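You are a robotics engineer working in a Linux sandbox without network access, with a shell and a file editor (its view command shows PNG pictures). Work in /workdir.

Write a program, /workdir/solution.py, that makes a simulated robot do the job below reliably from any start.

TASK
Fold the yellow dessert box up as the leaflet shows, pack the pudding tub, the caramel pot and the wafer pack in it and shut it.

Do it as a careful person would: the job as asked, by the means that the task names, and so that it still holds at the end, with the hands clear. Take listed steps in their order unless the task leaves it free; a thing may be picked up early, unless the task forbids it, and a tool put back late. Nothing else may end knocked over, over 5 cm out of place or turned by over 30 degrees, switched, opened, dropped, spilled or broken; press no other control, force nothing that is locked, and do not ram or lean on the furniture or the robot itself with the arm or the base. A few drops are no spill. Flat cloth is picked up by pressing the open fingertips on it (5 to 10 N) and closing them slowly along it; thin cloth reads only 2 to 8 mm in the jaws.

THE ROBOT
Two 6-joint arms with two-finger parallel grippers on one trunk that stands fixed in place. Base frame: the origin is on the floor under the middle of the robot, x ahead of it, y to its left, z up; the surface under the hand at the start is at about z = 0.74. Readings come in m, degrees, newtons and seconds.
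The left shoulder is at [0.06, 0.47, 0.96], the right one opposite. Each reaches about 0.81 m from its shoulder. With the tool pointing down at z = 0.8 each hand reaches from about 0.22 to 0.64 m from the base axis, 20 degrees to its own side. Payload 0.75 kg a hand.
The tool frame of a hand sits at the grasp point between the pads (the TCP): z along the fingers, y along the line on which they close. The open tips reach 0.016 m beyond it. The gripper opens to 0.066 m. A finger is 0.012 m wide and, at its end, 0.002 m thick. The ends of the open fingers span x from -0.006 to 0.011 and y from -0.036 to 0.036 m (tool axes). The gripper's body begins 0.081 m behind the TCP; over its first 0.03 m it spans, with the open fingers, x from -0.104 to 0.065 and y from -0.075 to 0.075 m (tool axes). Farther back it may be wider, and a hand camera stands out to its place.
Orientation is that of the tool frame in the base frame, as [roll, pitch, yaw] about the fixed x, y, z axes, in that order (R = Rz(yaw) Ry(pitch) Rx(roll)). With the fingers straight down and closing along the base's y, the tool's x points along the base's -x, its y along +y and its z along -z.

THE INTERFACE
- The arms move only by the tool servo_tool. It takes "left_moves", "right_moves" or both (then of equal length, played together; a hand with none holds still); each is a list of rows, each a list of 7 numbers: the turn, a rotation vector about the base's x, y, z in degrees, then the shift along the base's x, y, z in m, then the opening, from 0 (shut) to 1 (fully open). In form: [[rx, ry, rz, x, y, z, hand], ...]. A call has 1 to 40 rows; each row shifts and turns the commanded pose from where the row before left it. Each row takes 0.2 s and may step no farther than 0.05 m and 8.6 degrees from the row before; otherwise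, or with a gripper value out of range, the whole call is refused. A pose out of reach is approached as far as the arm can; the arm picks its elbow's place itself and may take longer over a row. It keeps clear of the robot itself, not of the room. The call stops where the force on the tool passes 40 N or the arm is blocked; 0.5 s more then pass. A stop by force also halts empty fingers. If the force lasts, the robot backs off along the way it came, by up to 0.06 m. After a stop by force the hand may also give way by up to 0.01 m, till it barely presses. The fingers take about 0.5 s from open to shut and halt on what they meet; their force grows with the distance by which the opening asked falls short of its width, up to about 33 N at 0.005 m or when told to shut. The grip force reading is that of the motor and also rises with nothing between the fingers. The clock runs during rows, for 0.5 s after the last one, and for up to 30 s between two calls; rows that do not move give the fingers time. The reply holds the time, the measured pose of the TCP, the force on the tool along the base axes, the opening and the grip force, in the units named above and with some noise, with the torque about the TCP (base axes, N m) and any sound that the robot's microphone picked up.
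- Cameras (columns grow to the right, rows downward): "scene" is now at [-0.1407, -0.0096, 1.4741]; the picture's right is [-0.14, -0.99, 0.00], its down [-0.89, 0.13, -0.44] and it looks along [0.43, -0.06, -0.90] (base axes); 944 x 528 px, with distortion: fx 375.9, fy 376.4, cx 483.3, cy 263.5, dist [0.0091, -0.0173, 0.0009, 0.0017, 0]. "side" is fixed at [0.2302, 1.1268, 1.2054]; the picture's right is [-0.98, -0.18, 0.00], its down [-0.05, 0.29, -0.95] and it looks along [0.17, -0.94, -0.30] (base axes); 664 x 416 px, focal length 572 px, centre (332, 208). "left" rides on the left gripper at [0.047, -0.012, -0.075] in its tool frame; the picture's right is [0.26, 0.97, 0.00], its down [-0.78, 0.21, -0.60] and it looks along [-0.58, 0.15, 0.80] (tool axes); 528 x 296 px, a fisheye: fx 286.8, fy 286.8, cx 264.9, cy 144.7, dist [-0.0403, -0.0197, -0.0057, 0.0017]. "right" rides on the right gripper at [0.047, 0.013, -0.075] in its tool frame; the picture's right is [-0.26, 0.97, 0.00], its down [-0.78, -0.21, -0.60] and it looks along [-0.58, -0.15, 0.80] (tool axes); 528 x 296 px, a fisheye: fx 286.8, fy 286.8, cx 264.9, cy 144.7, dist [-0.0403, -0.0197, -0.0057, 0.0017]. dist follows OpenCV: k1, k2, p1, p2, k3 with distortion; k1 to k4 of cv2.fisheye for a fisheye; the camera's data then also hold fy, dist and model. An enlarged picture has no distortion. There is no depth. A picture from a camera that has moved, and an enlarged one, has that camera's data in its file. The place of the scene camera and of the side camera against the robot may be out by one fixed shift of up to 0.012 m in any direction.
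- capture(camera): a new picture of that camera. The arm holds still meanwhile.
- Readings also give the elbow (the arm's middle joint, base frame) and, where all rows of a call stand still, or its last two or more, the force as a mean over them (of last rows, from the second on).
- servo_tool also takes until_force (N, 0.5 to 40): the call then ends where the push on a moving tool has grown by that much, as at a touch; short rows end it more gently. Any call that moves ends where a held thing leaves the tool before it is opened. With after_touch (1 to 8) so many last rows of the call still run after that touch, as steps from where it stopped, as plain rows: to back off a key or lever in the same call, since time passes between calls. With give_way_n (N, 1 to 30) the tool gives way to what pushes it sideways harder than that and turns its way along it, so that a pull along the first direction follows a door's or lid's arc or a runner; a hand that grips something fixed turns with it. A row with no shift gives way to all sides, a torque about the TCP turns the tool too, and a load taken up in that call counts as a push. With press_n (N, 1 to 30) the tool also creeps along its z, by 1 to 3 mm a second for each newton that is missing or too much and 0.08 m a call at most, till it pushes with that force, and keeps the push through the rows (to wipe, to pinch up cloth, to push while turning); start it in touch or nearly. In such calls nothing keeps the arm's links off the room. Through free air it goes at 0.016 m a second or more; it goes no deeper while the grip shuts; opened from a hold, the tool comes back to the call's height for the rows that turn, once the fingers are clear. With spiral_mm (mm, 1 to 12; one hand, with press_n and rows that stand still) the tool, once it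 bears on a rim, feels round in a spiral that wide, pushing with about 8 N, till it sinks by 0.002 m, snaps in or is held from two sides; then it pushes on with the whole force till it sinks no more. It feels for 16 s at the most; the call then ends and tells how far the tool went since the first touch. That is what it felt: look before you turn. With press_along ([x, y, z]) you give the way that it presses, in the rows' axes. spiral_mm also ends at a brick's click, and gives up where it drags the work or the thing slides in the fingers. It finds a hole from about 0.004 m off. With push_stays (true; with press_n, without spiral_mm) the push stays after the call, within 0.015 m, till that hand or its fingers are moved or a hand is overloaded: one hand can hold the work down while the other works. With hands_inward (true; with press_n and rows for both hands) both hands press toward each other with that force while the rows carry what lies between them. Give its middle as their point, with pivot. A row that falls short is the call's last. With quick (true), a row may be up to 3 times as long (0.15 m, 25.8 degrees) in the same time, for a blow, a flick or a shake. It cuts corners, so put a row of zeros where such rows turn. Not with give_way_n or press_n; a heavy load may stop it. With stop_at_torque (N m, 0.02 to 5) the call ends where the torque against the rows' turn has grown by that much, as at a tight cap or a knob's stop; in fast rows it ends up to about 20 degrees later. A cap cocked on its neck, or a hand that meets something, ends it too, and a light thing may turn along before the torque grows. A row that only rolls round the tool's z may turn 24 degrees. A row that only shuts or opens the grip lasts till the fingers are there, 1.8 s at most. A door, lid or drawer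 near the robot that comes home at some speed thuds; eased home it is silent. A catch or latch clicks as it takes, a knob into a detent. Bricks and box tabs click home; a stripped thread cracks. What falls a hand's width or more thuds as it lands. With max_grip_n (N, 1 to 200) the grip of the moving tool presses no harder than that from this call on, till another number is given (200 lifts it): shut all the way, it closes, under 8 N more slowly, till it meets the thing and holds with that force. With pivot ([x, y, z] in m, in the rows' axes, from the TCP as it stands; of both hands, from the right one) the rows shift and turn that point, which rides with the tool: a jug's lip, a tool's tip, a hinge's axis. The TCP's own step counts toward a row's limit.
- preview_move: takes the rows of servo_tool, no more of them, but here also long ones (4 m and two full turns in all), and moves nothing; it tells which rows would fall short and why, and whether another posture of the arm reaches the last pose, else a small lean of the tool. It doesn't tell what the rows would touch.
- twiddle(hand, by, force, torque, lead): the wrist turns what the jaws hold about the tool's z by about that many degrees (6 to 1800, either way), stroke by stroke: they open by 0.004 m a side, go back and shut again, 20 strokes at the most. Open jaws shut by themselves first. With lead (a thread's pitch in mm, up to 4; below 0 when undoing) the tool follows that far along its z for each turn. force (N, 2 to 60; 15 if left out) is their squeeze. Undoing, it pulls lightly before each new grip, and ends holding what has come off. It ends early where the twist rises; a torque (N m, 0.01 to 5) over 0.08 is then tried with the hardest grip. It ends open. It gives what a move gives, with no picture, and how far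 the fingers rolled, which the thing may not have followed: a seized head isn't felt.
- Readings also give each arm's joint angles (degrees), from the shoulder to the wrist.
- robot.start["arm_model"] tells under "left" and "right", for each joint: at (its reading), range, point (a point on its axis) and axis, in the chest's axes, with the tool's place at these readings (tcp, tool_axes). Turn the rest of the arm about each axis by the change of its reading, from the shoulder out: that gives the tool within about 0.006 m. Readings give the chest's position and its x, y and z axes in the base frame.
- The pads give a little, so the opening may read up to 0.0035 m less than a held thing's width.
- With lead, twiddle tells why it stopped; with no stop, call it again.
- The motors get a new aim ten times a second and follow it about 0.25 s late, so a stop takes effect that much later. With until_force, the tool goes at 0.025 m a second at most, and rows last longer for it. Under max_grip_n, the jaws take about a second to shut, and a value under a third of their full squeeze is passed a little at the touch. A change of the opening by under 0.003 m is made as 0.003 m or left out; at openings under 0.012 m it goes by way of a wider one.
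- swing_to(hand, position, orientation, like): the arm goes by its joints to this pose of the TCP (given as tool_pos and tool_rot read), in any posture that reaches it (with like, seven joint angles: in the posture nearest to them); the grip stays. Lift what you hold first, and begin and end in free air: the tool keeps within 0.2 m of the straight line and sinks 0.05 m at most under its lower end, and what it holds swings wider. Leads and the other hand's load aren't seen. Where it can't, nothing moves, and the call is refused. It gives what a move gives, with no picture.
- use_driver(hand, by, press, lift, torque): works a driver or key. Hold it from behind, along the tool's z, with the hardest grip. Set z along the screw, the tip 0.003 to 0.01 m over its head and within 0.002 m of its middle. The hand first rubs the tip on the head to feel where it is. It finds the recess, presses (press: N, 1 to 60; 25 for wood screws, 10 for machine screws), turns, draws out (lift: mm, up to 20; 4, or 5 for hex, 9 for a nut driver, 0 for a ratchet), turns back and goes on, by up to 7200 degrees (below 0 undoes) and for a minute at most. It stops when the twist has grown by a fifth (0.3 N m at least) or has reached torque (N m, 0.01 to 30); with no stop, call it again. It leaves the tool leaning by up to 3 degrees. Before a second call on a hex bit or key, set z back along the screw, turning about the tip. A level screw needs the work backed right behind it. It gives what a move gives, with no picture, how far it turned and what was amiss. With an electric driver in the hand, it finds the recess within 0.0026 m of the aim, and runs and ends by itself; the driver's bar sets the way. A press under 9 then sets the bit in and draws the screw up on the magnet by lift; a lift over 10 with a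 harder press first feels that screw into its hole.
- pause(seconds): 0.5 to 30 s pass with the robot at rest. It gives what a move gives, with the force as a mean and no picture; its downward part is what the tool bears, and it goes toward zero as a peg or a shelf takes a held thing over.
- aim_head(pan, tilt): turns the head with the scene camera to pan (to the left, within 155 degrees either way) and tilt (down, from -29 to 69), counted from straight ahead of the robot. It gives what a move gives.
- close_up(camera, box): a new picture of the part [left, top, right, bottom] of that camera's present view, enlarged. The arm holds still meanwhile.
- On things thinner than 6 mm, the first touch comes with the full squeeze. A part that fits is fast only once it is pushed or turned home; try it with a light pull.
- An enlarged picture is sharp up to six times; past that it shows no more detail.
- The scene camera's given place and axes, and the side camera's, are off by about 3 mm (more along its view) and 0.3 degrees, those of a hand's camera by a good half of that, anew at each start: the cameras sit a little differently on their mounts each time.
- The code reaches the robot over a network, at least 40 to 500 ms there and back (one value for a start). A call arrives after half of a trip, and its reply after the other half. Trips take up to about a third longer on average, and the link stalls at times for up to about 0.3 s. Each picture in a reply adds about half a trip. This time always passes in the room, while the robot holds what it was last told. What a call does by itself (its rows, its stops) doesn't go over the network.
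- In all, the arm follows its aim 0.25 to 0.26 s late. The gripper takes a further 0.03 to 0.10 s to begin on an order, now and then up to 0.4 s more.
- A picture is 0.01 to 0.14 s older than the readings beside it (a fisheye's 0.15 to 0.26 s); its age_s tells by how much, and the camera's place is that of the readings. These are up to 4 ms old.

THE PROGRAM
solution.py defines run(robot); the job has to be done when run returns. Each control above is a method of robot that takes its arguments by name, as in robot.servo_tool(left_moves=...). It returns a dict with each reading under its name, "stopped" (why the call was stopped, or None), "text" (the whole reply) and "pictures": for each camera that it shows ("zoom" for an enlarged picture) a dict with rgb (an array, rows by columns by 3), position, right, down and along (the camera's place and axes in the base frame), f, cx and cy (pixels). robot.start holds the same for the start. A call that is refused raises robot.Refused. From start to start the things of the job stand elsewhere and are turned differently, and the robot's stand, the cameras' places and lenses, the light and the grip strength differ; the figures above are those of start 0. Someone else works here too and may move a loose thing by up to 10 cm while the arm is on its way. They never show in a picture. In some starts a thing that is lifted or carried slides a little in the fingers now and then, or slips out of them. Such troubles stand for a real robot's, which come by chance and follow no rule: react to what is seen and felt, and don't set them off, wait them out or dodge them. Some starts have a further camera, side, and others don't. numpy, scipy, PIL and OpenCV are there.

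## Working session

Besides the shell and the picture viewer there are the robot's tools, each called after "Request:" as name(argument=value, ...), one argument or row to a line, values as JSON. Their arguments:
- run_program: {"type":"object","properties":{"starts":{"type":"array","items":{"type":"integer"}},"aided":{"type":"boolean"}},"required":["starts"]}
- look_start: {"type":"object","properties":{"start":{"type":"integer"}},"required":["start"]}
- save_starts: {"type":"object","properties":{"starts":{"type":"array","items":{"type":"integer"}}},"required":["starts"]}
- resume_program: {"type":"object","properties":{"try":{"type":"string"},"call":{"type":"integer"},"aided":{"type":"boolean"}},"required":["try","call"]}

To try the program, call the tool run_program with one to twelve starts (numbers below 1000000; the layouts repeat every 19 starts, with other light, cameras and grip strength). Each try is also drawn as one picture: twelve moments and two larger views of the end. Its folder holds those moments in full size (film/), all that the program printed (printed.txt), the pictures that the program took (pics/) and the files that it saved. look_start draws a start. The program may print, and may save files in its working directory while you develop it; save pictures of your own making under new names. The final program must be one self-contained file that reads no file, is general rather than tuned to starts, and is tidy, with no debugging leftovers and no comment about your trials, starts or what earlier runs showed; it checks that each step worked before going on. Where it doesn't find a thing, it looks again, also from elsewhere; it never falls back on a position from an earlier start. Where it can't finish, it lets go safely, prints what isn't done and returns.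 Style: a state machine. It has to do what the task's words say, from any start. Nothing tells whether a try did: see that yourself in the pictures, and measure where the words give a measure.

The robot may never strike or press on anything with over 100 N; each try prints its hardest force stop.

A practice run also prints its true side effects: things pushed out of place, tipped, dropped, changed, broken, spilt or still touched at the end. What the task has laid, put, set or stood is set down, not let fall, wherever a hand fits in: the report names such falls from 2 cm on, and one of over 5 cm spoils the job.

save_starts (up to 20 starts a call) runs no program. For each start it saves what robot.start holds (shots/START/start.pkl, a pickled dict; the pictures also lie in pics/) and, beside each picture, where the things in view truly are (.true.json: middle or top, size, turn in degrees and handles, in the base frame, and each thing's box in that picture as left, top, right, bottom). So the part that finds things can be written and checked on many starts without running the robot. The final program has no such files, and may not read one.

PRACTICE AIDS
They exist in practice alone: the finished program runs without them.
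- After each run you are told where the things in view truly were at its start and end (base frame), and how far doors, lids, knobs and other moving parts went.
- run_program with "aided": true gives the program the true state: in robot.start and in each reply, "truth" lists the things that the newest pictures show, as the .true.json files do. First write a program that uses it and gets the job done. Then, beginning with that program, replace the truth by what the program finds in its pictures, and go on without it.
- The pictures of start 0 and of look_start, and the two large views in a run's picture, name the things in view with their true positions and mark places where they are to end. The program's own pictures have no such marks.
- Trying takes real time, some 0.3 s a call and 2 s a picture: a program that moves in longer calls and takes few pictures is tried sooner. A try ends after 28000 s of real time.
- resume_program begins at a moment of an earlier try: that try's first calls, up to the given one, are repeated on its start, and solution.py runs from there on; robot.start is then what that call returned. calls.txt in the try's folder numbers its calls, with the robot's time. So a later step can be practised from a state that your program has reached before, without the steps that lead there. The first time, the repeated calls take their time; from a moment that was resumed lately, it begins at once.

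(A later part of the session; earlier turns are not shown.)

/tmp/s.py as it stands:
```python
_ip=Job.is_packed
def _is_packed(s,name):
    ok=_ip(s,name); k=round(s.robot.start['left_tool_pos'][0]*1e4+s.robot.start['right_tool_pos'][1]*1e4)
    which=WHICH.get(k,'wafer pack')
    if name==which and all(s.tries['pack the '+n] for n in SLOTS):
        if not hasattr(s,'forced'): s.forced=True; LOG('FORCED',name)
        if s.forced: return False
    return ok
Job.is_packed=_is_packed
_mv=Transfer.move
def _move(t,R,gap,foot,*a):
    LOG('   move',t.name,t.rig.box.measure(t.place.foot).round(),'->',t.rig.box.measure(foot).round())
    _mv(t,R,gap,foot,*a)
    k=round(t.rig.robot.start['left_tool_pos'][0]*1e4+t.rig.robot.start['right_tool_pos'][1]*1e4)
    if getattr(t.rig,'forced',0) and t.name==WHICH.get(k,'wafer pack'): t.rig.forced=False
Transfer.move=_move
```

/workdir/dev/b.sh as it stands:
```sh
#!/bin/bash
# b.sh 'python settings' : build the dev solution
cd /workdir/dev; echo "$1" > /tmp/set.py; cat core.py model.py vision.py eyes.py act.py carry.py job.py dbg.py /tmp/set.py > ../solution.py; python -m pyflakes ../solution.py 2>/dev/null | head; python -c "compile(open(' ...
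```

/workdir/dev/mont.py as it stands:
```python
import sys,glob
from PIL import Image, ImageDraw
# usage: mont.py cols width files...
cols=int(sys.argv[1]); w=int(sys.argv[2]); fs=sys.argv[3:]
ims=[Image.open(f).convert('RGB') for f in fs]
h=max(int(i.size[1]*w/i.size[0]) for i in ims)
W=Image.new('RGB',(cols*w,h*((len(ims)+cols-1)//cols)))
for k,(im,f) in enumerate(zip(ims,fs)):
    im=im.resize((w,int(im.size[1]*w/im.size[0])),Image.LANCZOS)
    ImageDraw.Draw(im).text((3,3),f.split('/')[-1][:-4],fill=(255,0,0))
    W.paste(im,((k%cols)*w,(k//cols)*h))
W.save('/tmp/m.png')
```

```bash
cd /workdir/dev; sed -i "s/k=round(s.robot.start\[.*$/k=round(s.robot.start['pictures']['scene']['position'][1],3)/; s/k=round(t.rig.robot.start\[.*$/k=round(t.rig.robot.start['pictures']['scene']['position'][1],3)/" /tmp/s.py; echo "WHICH={-0.019:'caramel pot',0.042:'pudding tub'}" >> /tmp/s.py; cp /tmp/s.py amiss.py; ./b.sh "$(cat amiss.py)"; tail -20 ../solution.py
```

```text
if DRY: lid_is_flush=lambda *a:True; Eyes.close_up=lambda *a,**k:None; Transfer.holds=lambda s:True; Rig.gap=lambda s,a:max(a.gap,0.009)
def run(robot):
    j=Dev(robot); j.work(); LOG('END',j.state,j.n,round(time.time()-j.t0)); print(j.state,j.n,{k:v for k,v in j.tries.items() if v>1})
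_ip=Job.is_packed
def _is_packed(s,name):
    ok=_ip(s,name); k=round(s.robot.start['pictures']['scene']['position'][1],3)
    which=WHICH.get(k,'wafer pack')
    if name==which and all(s.tries['pack the '+n] for n in SLOTS):
        if not hasattr(s,'forced'): s.forced=True; LOG('FORCED',name)
        if s.forced: return False
    return ok
Job.is_packed=_is_packed
_mv=Transfer.move
def _move(t,R,gap,foot,*a):
    LOG('   move',t.name,t.rig.box.measure(t.place.foot).round(),'->',t.rig.box.measure(foot).round())
    _mv(t,R,gap,foot,*a)
    k=round(t.rig.robot.start['pictures']['scene']['position'][1],3)
    if getattr(t.rig,'forced',0) and t.name==WHICH.get(k,'wafer pack'): t.rig.forced=False
Transfer.move=_move
WHICH={-0.019:'caramel pot',0.042:'pudding tub'}
```

Request:
run_program(
  starts=[244,233,236],
  aided=true,
)

```text
start 244: the program ran to its end; ended at 1222 s after 560 calls; force stops 0; side effects: none; picture: runs/118_start244/film.png
truly, at the start (base frame, m): yellow dessert box middle [0.441, -0.11, 0.757], turned 180.0 degrees; pudding tub middle [0.354, 0.209, 0.772], turned 73.0 degrees; yellow dessert box inside top [0.441, -0.112, 0.759], turned 180.0 degrees; caramel pot middle [0.569, 0.117, 0.772], turned -13.0 degrees; wafer pack middle [0.552, 0.214, 0.772], turned 165.0 degrees; yellow dessert box right side middle [0.325, -0.109, 0.757], turned to 0.0 degrees (shut 90.0, open 0.0); yellow dessert box right back ear middle [0.325, -0.2, 0.757], turned to 0.0 degrees (shut 90.0, open 0.0); yellow dessert box right front ear middle [0.326, -0.017, 0.757], turned to -0.0 degrees (shut 90.0, open 0.0); yellow dessert box back wall middle [0.441, -0.201, 0.757], turned to -0.0 degrees (shut 90.0, open 0.0); white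 prep board middle [0.441, -0.112, 0.748], turned -90.0 degrees; yellow dessert box right lid wing middle [0.335, -0.289, 0.757], turned to 0.0 degrees (shut 90.0, open 0.0); yellow dessert box inner wall middle [0.442, 0.035, 0.757], turned to 0.0 degrees (shut 90.0, open 0.0); yellow dessert box front wall middle [0.441, -0.019, 0.757], turned to -0.0 degrees (shut 90.0, open 0.0); yellow dessert box lid middle [0.44, -0.286, 0.757], turned to 0.0 degrees (shut 90.0, open 0.0); yellow dessert box wall top middle [0.441, 0.008, 0.757], turned to -0.0 degrees (shut 90.0, open 0.0); yellow dessert box left side middle [0.557, -0.11, 0.757], turned to 0.0 degrees (shut 90.0, open 0.0)
truly, at the end (base frame, m): yellow dessert box middle [0.4, 0.023, 0.757], turned -178.0 degrees; pudding tub middle [0.352, 0.018, 0.775], turned 75.0 degrees; yellow dessert box inside top [0.4, 0.021, 0.759], turned -178.0 degrees; caramel pot middle [0.4, 0.0, 0.775], turned -11.0 degrees; wafer pack middle [0.448, 0.016, 0.775], turned 93.0 degrees; yellow dessert box wall top middle [0.397, 0.087, 0.806], turned to 84.6 degrees (shut 90.0, open 0.0); yellow dessert box right front ear middle [0.335, 0.084, 0.782], turned to 89.6 degrees (shut 90.0, open 0.0); yellow dessert box front wall middle [0.397, 0.09, 0.782], turned to 89.4 degrees (shut 90.0, open 0.0); white prep board middle [0.441, -0.111, 0.748], turned -90.0 degrees; yellow dessert box inner wall middle [0.397, 0.083, 0.783], turned to 94.5 degrees (shut 90.0, open 0.0); yellow dessert box lid flap middle [0.397, 0.078, 0.786], turned to 87.1 degrees (shut 90.0, open 0.0); yellow dessert box left front ear middle [0.459, 0.089, 0.782], turned to 89.6 degrees (shut 90.0, open 0.0); yellow dessert box right back ear middle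 [0.338, -0.043, 0.782], turned to 89.8 degrees (shut 90.0, open 0.0); yellow dessert box back wall middle [0.403, -0.045, 0.782], turned to 87.4 degrees (shut 90.0, open 0.0)
truly, parts that move: yellow dessert box right side turns from 90 (shut) to 0 (open) degrees: 0 at the start, -0.3 to 146.4 on the way, 89.7 at the end; yellow dessert box right back ear turns from 90 (shut) to 0 (open) degrees: 0 at the start, -26.9 to 171.8 on the way, 89.8 at the end; yellow dessert box right front ear turns from 90 (shut) to 0 (open) degrees: -0 at the start, -26.9 to 138.6 on the way, 89.6 at the end; yellow dessert box back wall turns from 90 (shut) to 0 (open) degrees: -0 at the start, -3.4 to 90.7 on the way, 87.4 at the end; yellow dessert box right lid wing turns from 90 (shut) to 0 (open) degrees: 0 at the start, -0.1 to 172 on the way, 91.9 at the end; yellow dessert box inner wall turns from 90 (shut) to 0 (open) degrees: 0 at the start, 0 to 108.7 on the way, 94.5 at the end; yellow dessert box front wall turns from 90 (shut) to 0 (open) degrees: -0 at the start, -0 to 91 on the way, 89.4 at the end; yellow dessert box lid turns from 90 (shut) to 0 (open) degrees: 0 at the start, -0.3 to 92.5 on the way, 92.5 at the end
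The box is folded, packed and shut.
done 560 {'clear space': 3, 'fold wing -1': 2, 'fold wing 1': 2, 'pack the caramel pot': 2, 'pack the wafer pack': 3}

start 233: the program ran to its end; ended at 1192 s after 531 calls; force stops 0; side effects: none; picture: runs/118_start233/film.png
truly, at the start (base frame, m): yellow dessert box middle [0.395, -0.222, 0.757], turned -180.0 degrees; pudding tub middle [0.412, 0.211, 0.765], turned 1.0 degrees; yellow dessert box inside top [0.395, -0.224, 0.759], turned -180.0 degrees; caramel pot middle [0.408, 0.004, 0.772], turned 91.0 degrees; wafer pack middle [0.351, -0.005, 0.772], turned -97.0 degrees; yellow dessert box back wall middle [0.396, -0.313, 0.757], turned to -0.0 degrees (shut 90.0, open 0.0); yellow dessert box lid middle [0.397, -0.399, 0.757], turned to 0.0 degrees (shut 90.0, open 0.0); yellow dessert box left back ear middle [0.511, -0.312, 0.757], turned to 0.0 degrees (shut 90.0, open 0.0); yellow dessert box left lid wing middle [0.502, -0.401, 0.757], turned to 0.0 degrees (shut 90.0, open 0.0); yellow dessert box lid flap middle [0.397, -0.48, 0.757], turned to 0.0 degrees (shut 90.0, open 0.0); white prep board middle [0.395, -0.224, 0.748], turned -90.0 degrees; yellow dessert box right lid wing middle [0.292, -0.402, 0.757], turned to 0.0 degrees (shut 90.0, open 0.0); yellow dessert box right back ear middle [0.28, -0.314, 0.757], turned to 0.0 degrees (shut 90.0, open 0.0); yellow dessert box left side middle [0.511, -0.221, 0.757], turned to 0.0 degrees (shut 90.0, open 0.0); yellow dessert box right side middle [0.279, -0.223, 0.757], turned to 0.0 degrees (shut 90.0, open 0.0); yellow dessert box front wall middle [0.394, -0.132, 0.757], turned to -0.0 degrees (shut 90.0, open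 0.0)
truly, at the end (base frame, m): yellow dessert box middle [0.389, 0.005, 0.757], turned -178.0 degrees; pudding tub middle [0.341, 0.002, 0.775], turned 9.0 degrees; yellow dessert box inside top [0.389, 0.003, 0.759], turned -178.0 degrees; caramel pot middle [0.391, -0.019, 0.775], turned 109.0 degrees; wafer pack middle [0.435, -0.004, 0.775], turned -86.0 degrees; white prep board middle [0.395, -0.224, 0.748], turned -90.0 degrees; yellow dessert box wall top middle [0.387, 0.068, 0.806], turned to 88.3 degrees (shut 90.0, open 0.0); yellow dessert box right front ear middle [0.325, 0.066, 0.782], turned to 89.6 degrees (shut 90.0, open 0.0); yellow dessert box front wall middle [0.387, 0.072, 0.782], turned to 89.4 degrees (shut 90.0, open 0.0); yellow dessert box right back ear middle [0.327, -0.061, 0.782], turned to 89.8 degrees (shut 90.0, open 0.0); yellow dessert box inner wall middle [0.387, 0.065, 0.782], turned to 90.8 degrees (shut 90.0, open 0.0); yellow dessert box back wall middle [0.392, -0.063, 0.782], turned to 87.5 degrees (shut 90.0, open 0.0); yellow dessert box lid flap middle [0.387, 0.06, 0.781], turned to 85.1 degrees (shut 90.0, open 0.0); yellow dessert box left front ear middle [0.449, 0.07, 0.782], turned to 89.6 degrees (shut 90.0, open 0.0)
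truly, parts that move: yellow dessert box back wall turns from 90 (shut) to 0 (open) degrees: -0 at the start, -3.4 to 90.7 on the way, 87.5 at the end; yellow dessert box lid turns from 90 (shut) to 0 (open) degrees: 0 at the start, -0.2 to 94.6 on the way, 94.6 at the end; yellow dessert box left back ear turns from 90 (shut) to 0 (open) degrees: 0 at the start, -21.8 to 172 on the way, 93.9 at the end; yellow dessert box left lid wing turns from 90 (shut) to 0 (open) degrees: 0 at the start, 0 to 172 on the way, 90.8 at the end; yellow dessert box lid flap turns from 90 (shut) to 0 (open) degrees: 0 at the start, -9.8 to 138.4 on the way, 85.1 at the end; yellow dessert box right lid wing turns from 90 (shut) to 0 (open) degrees: 0 at the start, 0 to 172 on the way, 91.7 at the end; yellow dessert box right back ear turns from 90 (shut) to 0 (open) degrees: 0 at the start, -29.3 to 171.8 on the way, 89.8 at the end; yellow dessert box left side turns from 90 (shut) to 0 (open) degrees: 0 at the start, 0 to 144.7 on the way, 89.8 at the end
pack: the pudding tub is no longer where it was
The box is folded, packed and shut.
done 531 {'clear space': 2, 'slide the blank over the edge': 3, 'fold wing -1': 2, 'fold wing 1': 2, 'pack the pudding tub': 3, 'pack the caramel pot': 2}

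start 236: the program ran to its end; ended at 1116 s after 473 calls; force stops 0; side effects: none; picture: runs/118_start236/film.png
truly, at the start (base frame, m): yellow dessert box middle [0.44, -0.095, 0.757], turned -180.0 degrees; pudding tub middle [0.312, 0.216, 0.772], turned -112.0 degrees; yellow dessert box inside top [0.44, -0.097, 0.759], turned -180.0 degrees; caramel pot middle [0.404, 0.122, 0.772], turned 0.0 degrees; wafer pack middle [0.429, 0.258, 0.772], turned -105.0 degrees; yellow dessert box right side middle [0.325, -0.096, 0.757], turned to 0.0 degrees (shut 90.0, open 0.0); yellow dessert box right front ear middle [0.324, -0.003, 0.757], turned to -0.0 degrees (shut 90.0, open 0.0); yellow dessert box front wall middle [0.44, -0.004, 0.757], turned to -0.0 degrees (shut 90.0, open 0.0); white prep board middle [0.44, -0.097, 0.748], turned -90.0 degrees; yellow dessert box right back ear middle [0.325, -0.186, 0.757], turned to 0.0 degrees (shut 90.0, open 0.0); yellow dessert box wall top middle [0.44, 0.023, 0.757], turned to -0.0 degrees (shut 90.0, open 0.0); yellow dessert box inner wall middle [0.439, 0.05, 0.757], turned to 0.0 degrees (shut 90.0, open 0.0); yellow dessert box back wall middle [0.441, -0.186, 0.757], turned to -0.0 degrees (shut 90.0, open 0.0); yellow dessert box right lid wing middle [0.336, -0.275, 0.757], turned to 0.0 degrees (shut 90.0, open 0.0); yellow dessert box left side middle [0.556, -0.094, 0.757], turned to 0.0 degrees (shut 90.0, open 0.0); yellow dessert box left front ear middle [0.555, -0.002, 0.757], turned to -0.0 degrees (shut 90.0, open 0.0)
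truly, at the end (base frame, m): yellow dessert box middle [0.385, 0.003, 0.757], turned -180.0 degrees; pudding tub middle [0.335, -0.003, 0.775], turned -114.0 degrees; yellow dessert box inside top [0.385, 0.001, 0.759], turned -180.0 degrees; caramel pot middle [0.383, -0.029, 0.775], turned -1.0 degrees; wafer pack middle [0.431, -0.01, 0.775], turned -89.0 degrees; yellow dessert box wall top middle [0.385, 0.066, 0.806], turned to 86.4 degrees (shut 90.0, open 0.0); yellow dessert box right front ear middle [0.322, 0.066, 0.782], turned to 89.6 degrees (shut 90.0, open 0.0); yellow dessert box front wall middle [0.385, 0.069, 0.782], turned to 89.4 degrees (shut 90.0, open 0.0); yellow dessert box inner wall middle [0.385, 0.062, 0.782], turned to 92.7 degrees (shut 90.0, open 0.0); yellow dessert box right back ear middle [0.32, -0.06, 0.782], turned to 90.9 degrees (shut 90.0, open 0.0); yellow dessert box back wall middle [0.385, -0.065, 0.782], turned to 87.6 degrees (shut 90.0, open 0.0); white prep board middle [0.44, -0.096, 0.748], turned -90.0 degrees; yellow dessert box lid flap middle [0.385, 0.058, 0.782], turned to 85.5 degrees (shut 90.0, open 0.0); yellow dessert box left front ear middle [0.447, 0.066, 0.782], turned to 89.6 degrees (shut 90.0, open 0.0)
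truly, parts that move: yellow dessert box right side turns from 90 (shut) to 0 (open) degrees: 0 at the start, -0.1 to 147.8 on the way, 89.7 at the end; yellow dessert box right front ear turns from 90 (shut) to 0 (open) degrees: -0 at the start, -30.1 to 139.9 on the way, 89.6 at the end; yellow dessert box front wall turns from 90 (shut) to 0 (open) degrees: -0 at the start, -0 to 90.8 on the way, 89.4 at the end; yellow dessert box right back ear turns from 90 (shut) to 0 (open) degrees: 0 at the start, -30 to 171.6 on the way, 90.9 at the end; yellow dessert box wall top turns from 90 (shut) to 0 (open) degrees: -0 at the start, -0 to 96.5 on the way, 86.4 at the end; yellow dessert box inner wall turns from 90 (shut) to 0 (open) degrees: 0 at the start, 0 to 110.3 on the way, 92.7 at the end; yellow dessert box back wall turns from 90 (shut) to 0 (open) degrees: -0 at the start, -3.3 to 90.7 on the way, 87.6 at the end; yellow dessert box right lid wing turns from 90 (shut) to 0 (open) degrees: 0 at the start, 0 to 172 on the way, 97.6 at the end
pack: the caramel pot is no longer where it was
The box is folded, packed and shut.
done 473 {'slide the blank over the edge': 2, 'fold wing -1': 3, 'fold wing 1': 2, 'pack the pudding tub': 2, 'pack the caramel pot': 2}
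```

```bash
cd /workdir/dev; for s in 244 233 236; do echo == $s; sed -n '/FORCED/,$p' ../runs/118_start$s/log.txt | grep -v "hand:" | cut -c1-200 | head -32; done; python mont.py 3 560 $(for s in 244 233 236; do ls ../runs/118_start$s/pics/*zoom.png | tail -1; done)
```

```text
== 244
FORCED wafer pack
> pack the wafer pack 1
   move caramel pot [ -1. -26.   3.] -> [ -2. 226.   0.]
[458] pack 0.393 -0.006 -0.7  B=36 L=16 Fl=54 Wn=94 Wf=91
     waf(0.438,-0.015) s0.90 d[0.3 0. ] car(0.392,0.220) s0.84 d[ 1.2 -0. ] pud(0.343,-0.009) s0.82 d[-0.2  0.4]
> pack the wafer pack 2
   move wafer pack [45. -8.  3.] -> [47.  6.  3.]
[486] pack 0.395 -0.005 -1.2  B=37 L=16 Fl=54 Wn=93 Wf=92
     waf(0.441,-0.015) s0.89 d[ 1.  -0.8] car(0.392,0.220) s0.84 d[ 1.2 -0.4] pud(0.346,-0.008) s0.82 d[0.2 0.8]
> pack the caramel pot 1
   move caramel pot [ -8. 225.   0.] -> [ -2. -24.   3.]
[511] pack 0.395 -0.005 -0.9  B=37 L=16 Fl=54 Wn=92 Wf=94
     waf(0.441,-0.015) s0.76 d[ 0.6 -0.8] car(0.392,-0.030) s0.55 d[-0.3 -0.1] pud(0.345,-0.008) s0.81 d[-0.2  0.8]
[522] shut_lid 0.393 0.009 1.6  B=89 L=39 Fl=55
[558] shut_lid 0.401 0.021 1.8  B=85 L=93 Fl=80/87
END done 560 1582
== 233
FORCED caramel pot
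> pack the caramel pot 1
   move caramel pot [  1. -24.   3.] -> [ -2. -24.   3.]
[482] pack 0.391 -0.006 -0.1  B=34 L=17 Fl=56 Wn=93 Wf=93
     waf(0.436,-0.018) s0.81 d[-0.5  0.7] car(0.391,-0.031) s0.59 d[-0.5  0.3] pud(0.342,-0.009) s0.81 d[-0.2  0.7]
[495] shut_lid 0.391 0.003 1.5 d[1.3 2.1] B=90 L=44 Fl=60/56
[529] shut_lid 0.394 0.005 2.0  B=86 L=92 Fl=82
END done 531 1515
== 236
FORCED pudding tub
> pack the pudding tub 1
   move pudding tub [-51.  -6.   3.] -> [-51.  -4.   3.]
[425] pack 0.394 -0.003 -0.3  B=32 L=22/18 Fl=55 Wn=97 Wf=94
     waf(0.440,-0.014) s0.74 d[0.7 0.7] car(0.390,-0.029) s0.58 d[-0.6  0.3] pud(0.344,-0.006) s0.83 d[-1.2 -0.2]
[438] shut_lid 0.392 0.005 0.1  B=91 L=39 Fl=60/56
[471] shut_lid 0.389 0.005 0.1  B=86 L=93 Fl=79/86
END done 473 1507
```

View /tmp/m.png

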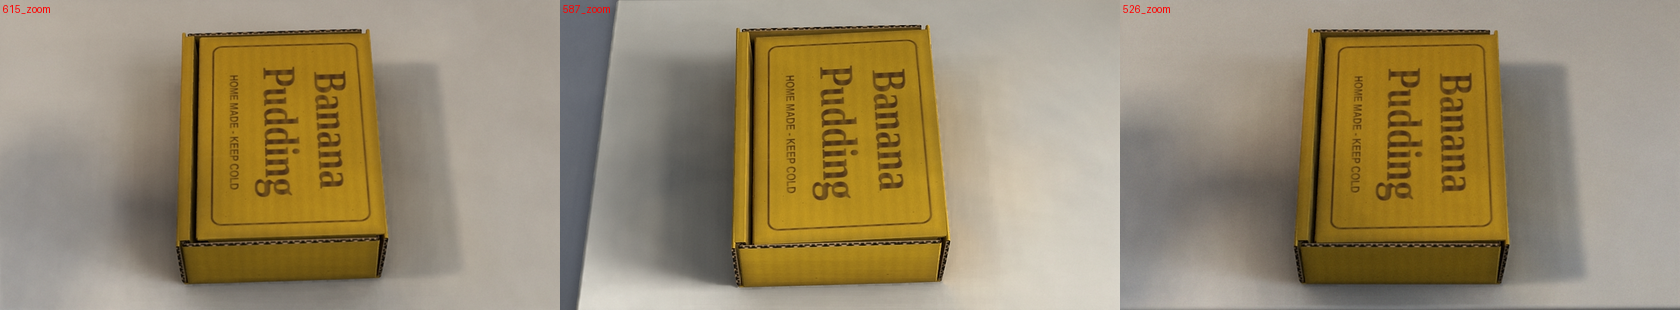

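```bash
cd /workdir/dev; ./final.sh; python unused.py; cp ../solution.py final_v10.txt; mkdir -p v10; cp core.py model.py vision.py eyes.py act.py carry.py job.py v10/; md5sum ../solution.py
```

```text
  2013  13036 101961 ../solution.py
undefined set()
dd5567561a63769e6928f0d80ca0e08e  ../solution.py
```

Request:
run_program(
  starts=[245,246,247,248,249,250,251,252,253,254,255,256],
)

```text
start 245: the program ran to its end; ended at 1258 s after 504 calls; force stops 0; side effects: none; picture: runs/119_start245/film.png
truly, at the start (base frame, m): yellow dessert box middle [0.442, -0.246, 0.757], turned 179.0 degrees; pudding tub middle [0.315, -0.075, 0.772], turned 85.0 degrees; yellow dessert box inside top [0.442, -0.248, 0.759], turned 179.0 degrees; caramel pot middle [0.389, 0.128, 0.772], turned 145.0 degrees; wafer pack middle [0.468, 0.138, 0.772], turned -125.0 degrees; yellow dessert box right side middle [0.326, -0.245, 0.757], turned to 0.0 degrees (shut 90.0, open 0.0); yellow dessert box right front ear middle [0.328, -0.152, 0.757], turned to -0.0 degrees (shut 90.0, open 0.0); yellow dessert box front wall middle [0.443, -0.155, 0.757], turned to -0.0 degrees (shut 90.0, open 0.0); white prep board middle [0.442, -0.248, 0.748], turned -91.0 degrees; yellow dessert box wall top middle [0.443, -0.128, 0.757], turned to -0.0 degrees (shut 90.0, open 0.0); yellow dessert box right back ear middle [0.326, -0.335, 0.757], turned to 0.0 degrees (shut 90.0, open 0.0); yellow dessert box inner wall middle [0.444, -0.101, 0.757], turned to 0.0 degrees (shut 90.0, open 0.0); yellow dessert box back wall middle [0.441, -0.337, 0.757], turned to -0.0 degrees (shut 90.0, open 0.0); yellow dessert box left side middle [0.558, -0.248, 0.757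], turned to 0.0 degrees (shut 90.0, open 0.0); yellow dessert box left front ear middle [0.559, -0.155, 0.757], turned to -0.0 degrees (shut 90.0, open 0.0); yellow dessert box right lid wing middle [0.335, -0.424, 0.757], turned to 0.0 degrees (shut 90.0, open 0.0)
truly, at the end (base frame, m): yellow dessert box middle [0.397, 0.011, 0.757], turned -176.0 degrees; pudding tub middle [0.347, 0.005, 0.775], turned 59.0 degrees; yellow dessert box inside top [0.397, 0.009, 0.759], turned -176.0 degrees; caramel pot middle [0.398, -0.013, 0.775], turned 149.0 degrees; wafer pack middle [0.442, -0.001, 0.775], turned -85.0 degrees; white prep board middle [0.442, -0.248, 0.748], turned -91.0 degrees; yellow dessert box wall top middle [0.393, 0.075, 0.806], turned to 81.2 degrees (shut 90.0, open 0.0); yellow dessert box front wall middle [0.393, 0.078, 0.782], turned to 89.5 degrees (shut 90.0, open 0.0); yellow dessert box right front ear middle [0.331, 0.07, 0.782], turned to 89.6 degrees (shut 90.0, open 0.0); yellow dessert box inner wall middle [0.393, 0.071, 0.783], turned to 97.9 degrees (shut 90.0, open 0.0); yellow dessert box lid flap middle [0.394, 0.066, 0.782], turned to 85.5 degrees (shut 90.0, open 0.0); yellow dessert box right back ear middle [0.337, -0.056, 0.782], turned to 90.3 degrees (shut 90.0, open 0.0); yellow dessert box left front ear middle [0.455, 0.079, 0.782], turned to 89.6 degrees (shut 90.0, open 0.0); yellow dessert box back wall middle [0.402, -0.056, 0.782], turned to 87.6 degrees (shut 90.0, open 0.0)
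truly, parts that move: yellow dessert box right side turns from 90 (shut) to 0 (open) degrees: 0 at the start, 0 to 148.1 on the way, 89.8 at the end; yellow dessert box right front ear turns from 90 (shut) to 0 (open) degrees: -0 at the start, -31.2 to 143.2 on the way, 89.6 at the end; yellow dessert box front wall turns from 90 (shut) to 0 (open) degrees: -0 at the start, -0.1 to 91.3 on the way, 89.5 at the end; yellow dessert box wall top turns from 90 (shut) to 0 (open) degrees: -0 at the start, -0 to 96.7 on the way, 81.2 at the end; yellow dessert box right back ear turns from 90 (shut) to 0 (open) degrees: 0 at the start, -31.1 to 170.5 on the way, 90.3 at the end; yellow dessert box inner wall turns from 90 (shut) to 0 (open) degrees: 0 at the start, 0 to 109.4 on the way, 97.9 at the end; yellow dessert box back wall turns from 90 (shut) to 0 (open) degrees: -0 at the start, -3.4 to 90.7 on the way, 87.6 at the end; yellow dessert box left side turns from 90 (shut) to 0 (open) degrees: 0 at the start, 0 to 145.4 on the way, 89.8 at the end
The box is folded, packed and shut.

start 246: the program ran to its end; ended at 1074 s after 482 calls; force stops 0; side effects: none; picture: runs/119_start246/film.png
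truly, at the start (base frame, m): yellow dessert box middle [0.493, -0.149, 0.757], turned 179.0 degrees; pudding tub middle [0.417, 0.075, 0.772], turned 164.0 degrees; yellow dessert box inside top [0.493, -0.151, 0.759], turned 179.0 degrees; caramel pot middle [0.411, 0.222, 0.772], turned 12.0 degrees; wafer pack middle [0.488, 0.105, 0.772], turned 97.0 degrees; yellow dessert box right side middle [0.378, -0.147, 0.757], turned to 0.0 degrees (shut 90.0, open 0.0); yellow dessert box right front ear middle [0.379, -0.055, 0.757], turned to -0.0 degrees (shut 90.0, open 0.0); yellow dessert box right back ear middle [0.376, -0.237, 0.757], turned to 0.0 degrees (shut 90.0, open 0.0); yellow dessert box front wall middle [0.495, -0.058, 0.757], turned to -0.0 degrees (shut 90.0, open 0.0); white prep board middle [0.493, -0.151, 0.748], turned -91.0 degrees; yellow dessert box wall top middle [0.495, -0.031, 0.757], turned to -0.0 degrees (shut 90.0, open 0.0); yellow dessert box inner wall middle [0.495, -0.004, 0.757], turned to 0.0 degrees (shut 90.0, open 0.0); yellow dessert box back wall middle [0.492, -0.24, 0.757], turned to -0.0 degrees (shut 90.0, open 0.0); yellow dessert box right lid wing middle [0.386, -0.326, 0.757], turned to 0.0 degrees (shut 90.0, open 0.0); yellow dessert box lid middle [0.491, -0.325, 0.757], turned to 0.0 degrees (shut 90.0, open 0.0); yellow dessert box left side middle [0.609, -0.151, 0.757], turned to 0.0 degrees (shut 90.0, open 0.0)
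truly, at the end (base frame, m): yellow dessert box middle [0.422, 0.033, 0.757], turned -180.0 degrees; pudding tub middle [0.369, 0.028, 0.775], turned 167.0 degrees; caramel pot middle [0.421, 0.008, 0.775], turned 12.0 degrees; wafer pack middle [0.469, 0.023, 0.775], turned 92.0 degrees; yellow dessert box right front ear middle [0.359, 0.097, 0.782], turned to 89.6 degrees (shut 90.0, open 0.0); yellow dessert box wall top middle [0.422, 0.097, 0.806], turned to 83.8 degrees (shut 90.0, open 0.0); yellow dessert box front wall middle [0.422, 0.1, 0.782], turned to 89.4 degrees (shut 90.0, open 0.0); white prep board middle [0.493, -0.15, 0.748], turned -91.0 degrees; yellow dessert box inner wall middle [0.422, 0.093, 0.783], turned to 95.3 degrees (shut 90.0, open 0.0); yellow dessert box lid flap middle [0.422, 0.089, 0.78], turned to 84.8 degrees (shut 90.0, open 0.0); yellow dessert box left front ear middle [0.484, 0.097, 0.782], turned to 89.6 degrees (shut 90.0, open 0.0)
truly, parts that move: yellow dessert box right side turns from 90 (shut) to 0 (open) degrees: 0 at the start, -0.3 to 146 on the way, 89.8 at the end; yellow dessert box right front ear turns from 90 (shut) to 0 (open) degrees: -0 at the start, -25.8 to 138.7 on the way, 89.6 at the end; yellow dessert box right back ear turns from 90 (shut) to 0 (open) degrees: 0 at the start, -25.7 to 171.1 on the way, 94.1 at the end; yellow dessert box front wall turns from 90 (shut) to 0 (open) degrees: -0 at the start, -0 to 91 on the way, 89.4 at the end; yellow dessert box wall top turns from 90 (shut) to 0 (open) degrees: -0 at the start, -0 to 96.5 on the way, 83.8 at the end; yellow dessert box inner wall turns from 90 (shut) to 0 (open) degrees: 0 at the start, 0 to 109.4 on the way, 95.3 at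 the end; yellow dessert box back wall turns from 90 (shut) to 0 (open) degrees: -0 at the start, -3.4 to 90.7 on the way, 90.7 at the end; yellow dessert box right lid wing turns from 90 (shut) to 0 (open) degrees: 0 at the start, 0 to 172 on the way, 93.4 at the end
The box is folded, packed and shut.

start 247: the program ran to its end; ended at 1309 s after 573 calls; force stops 0; side effects: none; picture: runs/119_start247/film.png
truly, at the start (base frame, m): yellow dessert box middle [0.397, -0.026, 0.757], turned 180.0 degrees; pudding tub middle [0.434, 0.217, 0.772], turned -55.0 degrees; yellow dessert box inside top [0.397, -0.028, 0.759], turned 180.0 degrees; caramel pot middle [0.306, 0.31, 0.772], turned 4.0 degrees; wafer pack middle [0.524, 0.146, 0.772], turned -74.0 degrees; yellow dessert box back wall middle [0.396, -0.117, 0.757], turned to -0.0 degrees (shut 90.0, open 0.0); yellow dessert box right side middle [0.281, -0.025, 0.757], turned to 0.0 degrees (shut 90.0, open 0.0); yellow dessert box right back ear middle [0.28, -0.115, 0.757], turned to 0.0 degrees (shut 90.0, open 0.0); white prep board middle [0.397, -0.028, 0.748], turned -90.0 degrees; yellow dessert box front wall middle [0.397, 0.065, 0.757], turned to -0.0 degrees (shut 90.0, open 0.0); yellow dessert box lid middle [0.395, -0.202, 0.757], turned to 0.0 degrees (shut 90.0, open 0.0); yellow dessert box right front ear middle [0.282, 0.067, 0.757], turned to -0.0 degrees (shut 90.0, open 0.0); yellow dessert box right lid wing middle [0.29, -0.204, 0.757], turned to 0.0 degrees (shut 90.0, open 0.0); yellow dessert box wall top middle [0.398, 0.092, 0.757], turned to -0.0 degrees (shut 90.0, open 0.0); yellow dessert box left side middle [0.512, -0.027, 0.757],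 turned to 0.0 degrees (shut 90.0, open 0.0); yellow dessert box left back ear middle [0.511, -0.117, 0.757], turned to 0.0 degrees (shut 90.0, open 0.0)
truly, at the end (base frame, m): yellow dessert box middle [0.433, 0.124, 0.757], turned -158.0 degrees; pudding tub middle [0.385, 0.099, 0.775], turned -33.0 degrees; yellow dessert box inside top [0.434, 0.123, 0.759], turned -158.0 degrees; caramel pot middle [0.442, 0.099, 0.775], turned 27.0 degrees; wafer pack middle [0.48, 0.134, 0.775], turned -68.0 degrees; yellow dessert box wall top middle [0.41, 0.183, 0.806], turned to 89.9 degrees (shut 90.0, open 0.0); yellow dessert box front wall middle [0.408, 0.186, 0.782], turned to 89.4 degrees (shut 90.0, open 0.0); yellow dessert box left front ear middle [0.468, 0.207, 0.782], turned to 89.6 degrees (shut 90.0, open 0.0); yellow dessert box inner wall middle [0.411, 0.18, 0.782], turned to 89.3 degrees (shut 90.0, open 0.0); yellow dessert box right front ear middle [0.352, 0.16, 0.782], turned to 89.6 degrees (shut 90.0, open 0.0); yellow dessert box left side middle [0.519, 0.159, 0.782], turned to 89.4 degrees (shut 90.0, open 0.0); yellow dessert box right side middle [0.348, 0.09, 0.782], turned to 89.4 degrees (shut 90.0, open 0.0); yellow dessert box lid flap middle [0.453, 0.076, 0.931], turned to -6.5 degrees (shut 90.0, open 0.0); yellow dessert box left lid wing middle [0.537, 0.103, 0.851], turned to 86.5 degrees (shut 90.0, open 0.0); yellow dessert box right lid wing middle [0.374, 0.037, 0.851], turned to 86.5 degrees (shut 90.0, open 0.0); yellow dessert box lid middle [0.462, 0.053, 0.854], turned to 56.8 degrees (shut 90.0, open 0.0)
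truly, parts that move: yellow dessert box back wall turns from 90 (shut) to 0 (open) degrees: -0 at the start, -3.4 to 90.6 on the way, 51.8 at the end; yellow dessert box right side turns from 90 (shut) to 0 (open) degrees: 0 at the start, -0.1 to 147.1 on the way, 89.4 at the end; yellow dessert box right back ear turns from 90 (shut) to 0 (open) degrees: 0 at the start, -28 to 172 on the way, 93.4 at the end; yellow dessert box front wall turns from 90 (shut) to 0 (open) degrees: -0 at the start, -0 to 91.1 on the way, 89.4 at the end; yellow dessert box lid turns from 90 (shut) to 0 (open) degrees: 0 at the start, -0.4 to 93.7 on the way, 56.8 at the end; yellow dessert box right front ear turns from 90 (shut) to 0 (open) degrees: -0 at the start, -28 to 140.7 on the way, 89.6 at the end; yellow dessert box right lid wing turns from 90 (shut) to 0 (open) degrees: 0 at the start, -0.2 to 172 on the way, 86.5 at the end; yellow dessert box wall top turns from 90 (shut) to 0 (open) degrees: -0 at the start, -0 to 96.6 on the way, 89.9 at the end
shut_lid: the fingers did not get astride of the lid
Not done: shut lid and all that follows (4 tries to shut the lid were not enough).

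start 248: the program ran to its end; ended at 1261 s after 498 calls; force stops 0; side effects: none; picture: runs/119_start248/film.png
truly, at the start (base frame, m): yellow dessert box middle [0.442, -0.135, 0.757], turned 179.0 degrees; pudding tub middle [0.34, 0.157, 0.772], turned -145.0 degrees; yellow dessert box inside top [0.442, -0.137, 0.759], turned 179.0 degrees; caramel pot middle [0.569, 0.185, 0.772], turned -88.0 degrees; wafer pack middle [0.444, 0.1, 0.772], turned -139.0 degrees; yellow dessert box right side middle [0.326, -0.134, 0.757], turned to 0.0 degrees (shut 90.0, open 0.0); yellow dessert box right back ear middle [0.325, -0.224, 0.757], turned to 0.0 degrees (shut 90.0, open 0.0); yellow dessert box right front ear middle [0.327, -0.042, 0.757], turned to -0.0 degrees (shut 90.0, open 0.0); yellow dessert box back wall middle [0.441, -0.226, 0.757], turned to -0.0 degrees (shut 90.0, open 0.0); white prep board middle [0.442, -0.137, 0.748], turned -91.0 degrees; yellow dessert box front wall middle [0.443, -0.045, 0.757], turned to -0.0 degrees (shut 90.0, open 0.0); yellow dessert box right lid wing middle [0.335, -0.313, 0.757], turned to 0.0 degrees (shut 90.0, open 0.0); yellow dessert box wall top middle [0.443, -0.017, 0.757], turned to -0.0 degrees (shut 90.0, open 0.0); yellow dessert box inner wall middle [0.444, 0.01, 0.757], turned to 0.0 degrees (shut 90.0, open 0.0); yellow dessert box lid middle [0.44, -0.312, 0.757], turned to 0.0 degrees (shut 90.0, open 0.0); yellow dessert box left side middle [0.558, -0.137, 0.757], turned to 0.0 degrees (shut 90.0, open 0.0)
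truly, at the end (base frame, m): yellow dessert box middle [0.39, 0.004, 0.757], turned -179.0 degrees; pudding tub middle [0.342, -0.002, 0.775], turned -146.0 degrees; yellow dessert box inside top [0.39, 0.002, 0.759], turned -179.0 degrees; caramel pot middle [0.39, -0.023, 0.775], turned -88.0 degrees; wafer pack middle [0.436, -0.009, 0.775], turned -90.0 degrees; white prep board middle [0.442, -0.137, 0.748], turned -91.0 degrees; yellow dessert box wall top middle [0.39, 0.067, 0.806], turned to 80.3 degrees (shut 90.0, open 0.0); yellow dessert box right front ear middle [0.327, 0.067, 0.782], turned to 89.6 degrees (shut 90.0, open 0.0); yellow dessert box front wall middle [0.389, 0.071, 0.782], turned to 89.5 degrees (shut 90.0, open 0.0); yellow dessert box right back ear middle [0.326, -0.06, 0.782], turned to 90.8 degrees (shut 90.0, open 0.0); yellow dessert box inner wall middle [0.39, 0.063, 0.783], turned to 98.7 degrees (shut 90.0, open 0.0); yellow dessert box back wall middle [0.391, -0.064, 0.782], turned to 87.6 degrees (shut 90.0, open 0.0); yellow dessert box lid flap middle [0.39, 0.059, 0.781], turned to 85.1 degrees (shut 90.0, open 0.0); yellow dessert box left front ear middle [0.452, 0.068, 0.782], turned to 89.6 degrees (shut 90.0, open 0.0)
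truly, parts that move: yellow dessert box right side turns from 90 (shut) to 0 (open) degrees: 0 at the start, 0 to 147.5 on the way, 89.8 at the end; yellow dessert box right back ear turns from 90 (shut) to 0 (open) degrees: 0 at the start, -29.1 to 171.9 on the way, 90.8 at the end; yellow dessert box right front ear turns from 90 (shut) to 0 (open) degrees: -0 at the start, -29.2 to 142.1 on the way, 89.6 at the end; yellow dessert box back wall turns from 90 (shut) to 0 (open) degrees: -0 at the start, -3.4 to 90.7 on the way, 87.6 at the end; yellow dessert box front wall turns from 90 (shut) to 0 (open) degrees: -0 at the start, -0 to 90.7 on the way, 89.5 at the end; yellow dessert box right lid wing turns from 90 (shut) to 0 (open) degrees: 0 at the start, 0 to 172 on the way, 93.8 at the end; yellow dessert box wall top turns from 90 (shut) to 0 (open) degrees: -0 at the start, -0 to 96.3 on the way, 80.3 at the end; yellow dessert box inner wall turns from 90 (shut) to 0 (open) degrees: 0 at the start, 0 to 109.2 on the way, 98.7 at the end
pack: the caramel pot is no longer where it was
The box is folded, packed and shut.

start 249: the program ran to its end; ended at 1251 s after 508 calls; force stops 0; side effects: none; picture: runs/119_start249/film.png
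truly, at the start (base frame, m): yellow dessert box middle [0.442, -0.164, 0.757], turned 180.0 degrees; pudding tub middle [0.337, 0.179, 0.772], turned -54.0 degrees; yellow dessert box inside top [0.442, -0.165, 0.759], turned 180.0 degrees; caramel pot middle [0.503, 0.067, 0.772], turned -61.0 degrees; wafer pack middle [0.466, 0.203, 0.772], turned 122.0 degrees; yellow dessert box right side middle [0.327, -0.163, 0.757], turned to 0.0 degrees (shut 90.0, open 0.0); yellow dessert box right front ear middle [0.327, -0.071, 0.757], turned to -0.0 degrees (shut 90.0, open 0.0); yellow dessert box right back ear middle [0.327, -0.254, 0.757], turned to 0.0 degrees (shut 90.0, open 0.0); white prep board middle [0.442, -0.165, 0.748], turned -90.0 degrees; yellow dessert box front wall middle [0.442, -0.073, 0.757], turned to -0.0 degrees (shut 90.0, open 0.0); yellow dessert box back wall middle [0.442, -0.254, 0.757], turned to -0.0 degrees (shut 90.0, open 0.0); yellow dessert box wall top middle [0.442, -0.045, 0.757], turned to -0.0 degrees (shut 90.0, open 0.0); yellow dessert box inner wall middle [0.443, -0.019, 0.757], turned to 0.0 degrees (shut 90.0, open 0.0); yellow dessert box right lid wing middle [0.337, -0.343, 0.757], turned to 0.0 degrees (shut 90.0, open 0.0); yellow dessert box lid middle [0.442, -0.34, 0.757], turned to 0.0 degrees (shut 90.0, open 0.0); yellow dessert box left side middle [0.558, -0.164, 0.757], turned to 0.0 degrees (shut 90.0, open 0.0)
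truly, at the end (base frame, m): yellow dessert box middle [0.396, 0.004, 0.757], turned -179.0 degrees; pudding tub middle [0.346, -0.001, 0.775], turned -54.0 degrees; yellow dessert box inside top [0.396, 0.002, 0.759], turned -179.0 degrees; caramel pot middle [0.397, -0.023, 0.775], turned -61.0 degrees; wafer pack middle [0.443, -0.006, 0.775], turned 94.0 degrees; white prep board middle [0.442, -0.165, 0.748], turned -90.0 degrees; yellow dessert box wall top middle [0.395, 0.067, 0.806], turned to 88.9 degrees (shut 90.0, open 0.0); yellow dessert box right front ear middle [0.332, 0.066, 0.782], turned to 89.6 degrees (shut 90.0, open 0.0); yellow dessert box front wall middle [0.395, 0.071, 0.782], turned to 89.4 degrees (shut 90.0, open 0.0); yellow dessert box right back ear middle [0.333, -0.06, 0.782], turned to 90.1 degrees (shut 90.0, open 0.0); yellow dessert box back wall middle [0.397, -0.064, 0.782], turned to 87.6 degrees (shut 90.0, open 0.0); yellow dessert box inner wall middle [0.395, 0.064, 0.782], turned to 90.3 degrees (shut 90.0, open 0.0); yellow dessert box lid flap middle [0.395, 0.059, 0.781], turned to 85.1 degrees (shut 90.0, open 0.0); yellow dessert box left front ear middle [0.457, 0.068, 0.782], turned to 89.6 degrees (shut 90.0, open 0.0); yellow dessert box left back ear middle [0.462, -0.058, 0.782], turned to 90.2 degrees (shut 90.0, open 0.0)
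truly, parts that move: yellow dessert box right side turns from 90 (shut) to 0 (open) degrees: 0 at the start, 0 to 146.3 on the way, 89.7 at the end; yellow dessert box right front ear turns from 90 (shut) to 0 (open) degrees: -0 at the start, -26.6 to 143 on the way, 89.6 at the end; yellow dessert box right back ear turns from 90 (shut) to 0 (open) degrees: 0 at the start, -26.6 to 169.1 on the way, 90.1 at the end; yellow dessert box front wall turns from 90 (shut) to 0 (open) degrees: -0 at the start, -0 to 90.8 on the way, 89.4 at the end; yellow dessert box back wall turns from 90 (shut) to 0 (open) degrees: -0 at the start, -3.4 to 90.7 on the way, 87.6 at the end; yellow dessert box wall top turns from 90 (shut) to 0 (open) degrees: -0 at the start, -0 to 96.5 on the way, 88.9 at the end; yellow dessert box inner wall turns from 90 (shut) to 0 (open) degrees: 0 at the start, 0 to 109.9 on the way, 90.3 at the end; yellow dessert box right lid wing turns from 90 (shut) to 0 (open) degrees: 0 at the start, -0.1 to 172 on the way, 93.3 at the end
The box is folded, packed and shut.

start 250: the program ran to its end; ended at 1107 s after 437 calls; force stops 0; side effects: none; picture: runs/119_start250/film.png
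truly, at the start (base frame, m): yellow dessert box middle [0.445, -0.038, 0.757], turned -179.0 degrees; pudding tub middle [0.307, 0.147, 0.772], turned -135.0 degrees; yellow dessert box inside top [0.445, -0.04, 0.759], turned -179.0 degrees; caramel pot middle [0.568, 0.239, 0.772], turned 138.0 degrees; wafer pack middle [0.409, 0.225, 0.772], turned 167.0 degrees; yellow dessert box right side middle [0.329, -0.039, 0.757], turned to 0.0 degrees (shut 90.0, open 0.0); yellow dessert box right back ear middle [0.331, -0.13, 0.757], turned to 0.0 degrees (shut 90.0, open 0.0); yellow dessert box right front ear middle [0.328, 0.053, 0.757], turned to -0.0 degrees (shut 90.0, open 0.0); white prep board middle [0.445, -0.04, 0.748], turned -89.0 degrees; yellow dessert box back wall middle [0.446, -0.129, 0.757], turned to -0.0 degrees (shut 90.0, open 0.0); yellow dessert box front wall middle [0.444, 0.053, 0.757], turned to -0.0 degrees (shut 90.0, open 0.0); yellow dessert box wall top middle [0.444, 0.08, 0.757], turned to -0.0 degrees (shut 90.0, open 0.0); yellow dessert box right lid wing middle [0.342, -0.218, 0.757], turned to 0.0 degrees (shut 90.0, open 0.0); yellow dessert box inner wall middle [0.443, 0.107, 0.757], turned to 0.0 degrees (shut 90.0, open 0.0); yellow dessert box lid middle [0.447, -0.214, 0.757], turned to 0.0 degrees (shut 90.0, open 0.0); yellow dessert box left side middle [0.561, -0.037, 0.757], turned to 0.0 degrees (shut 90.0, open 0.0)
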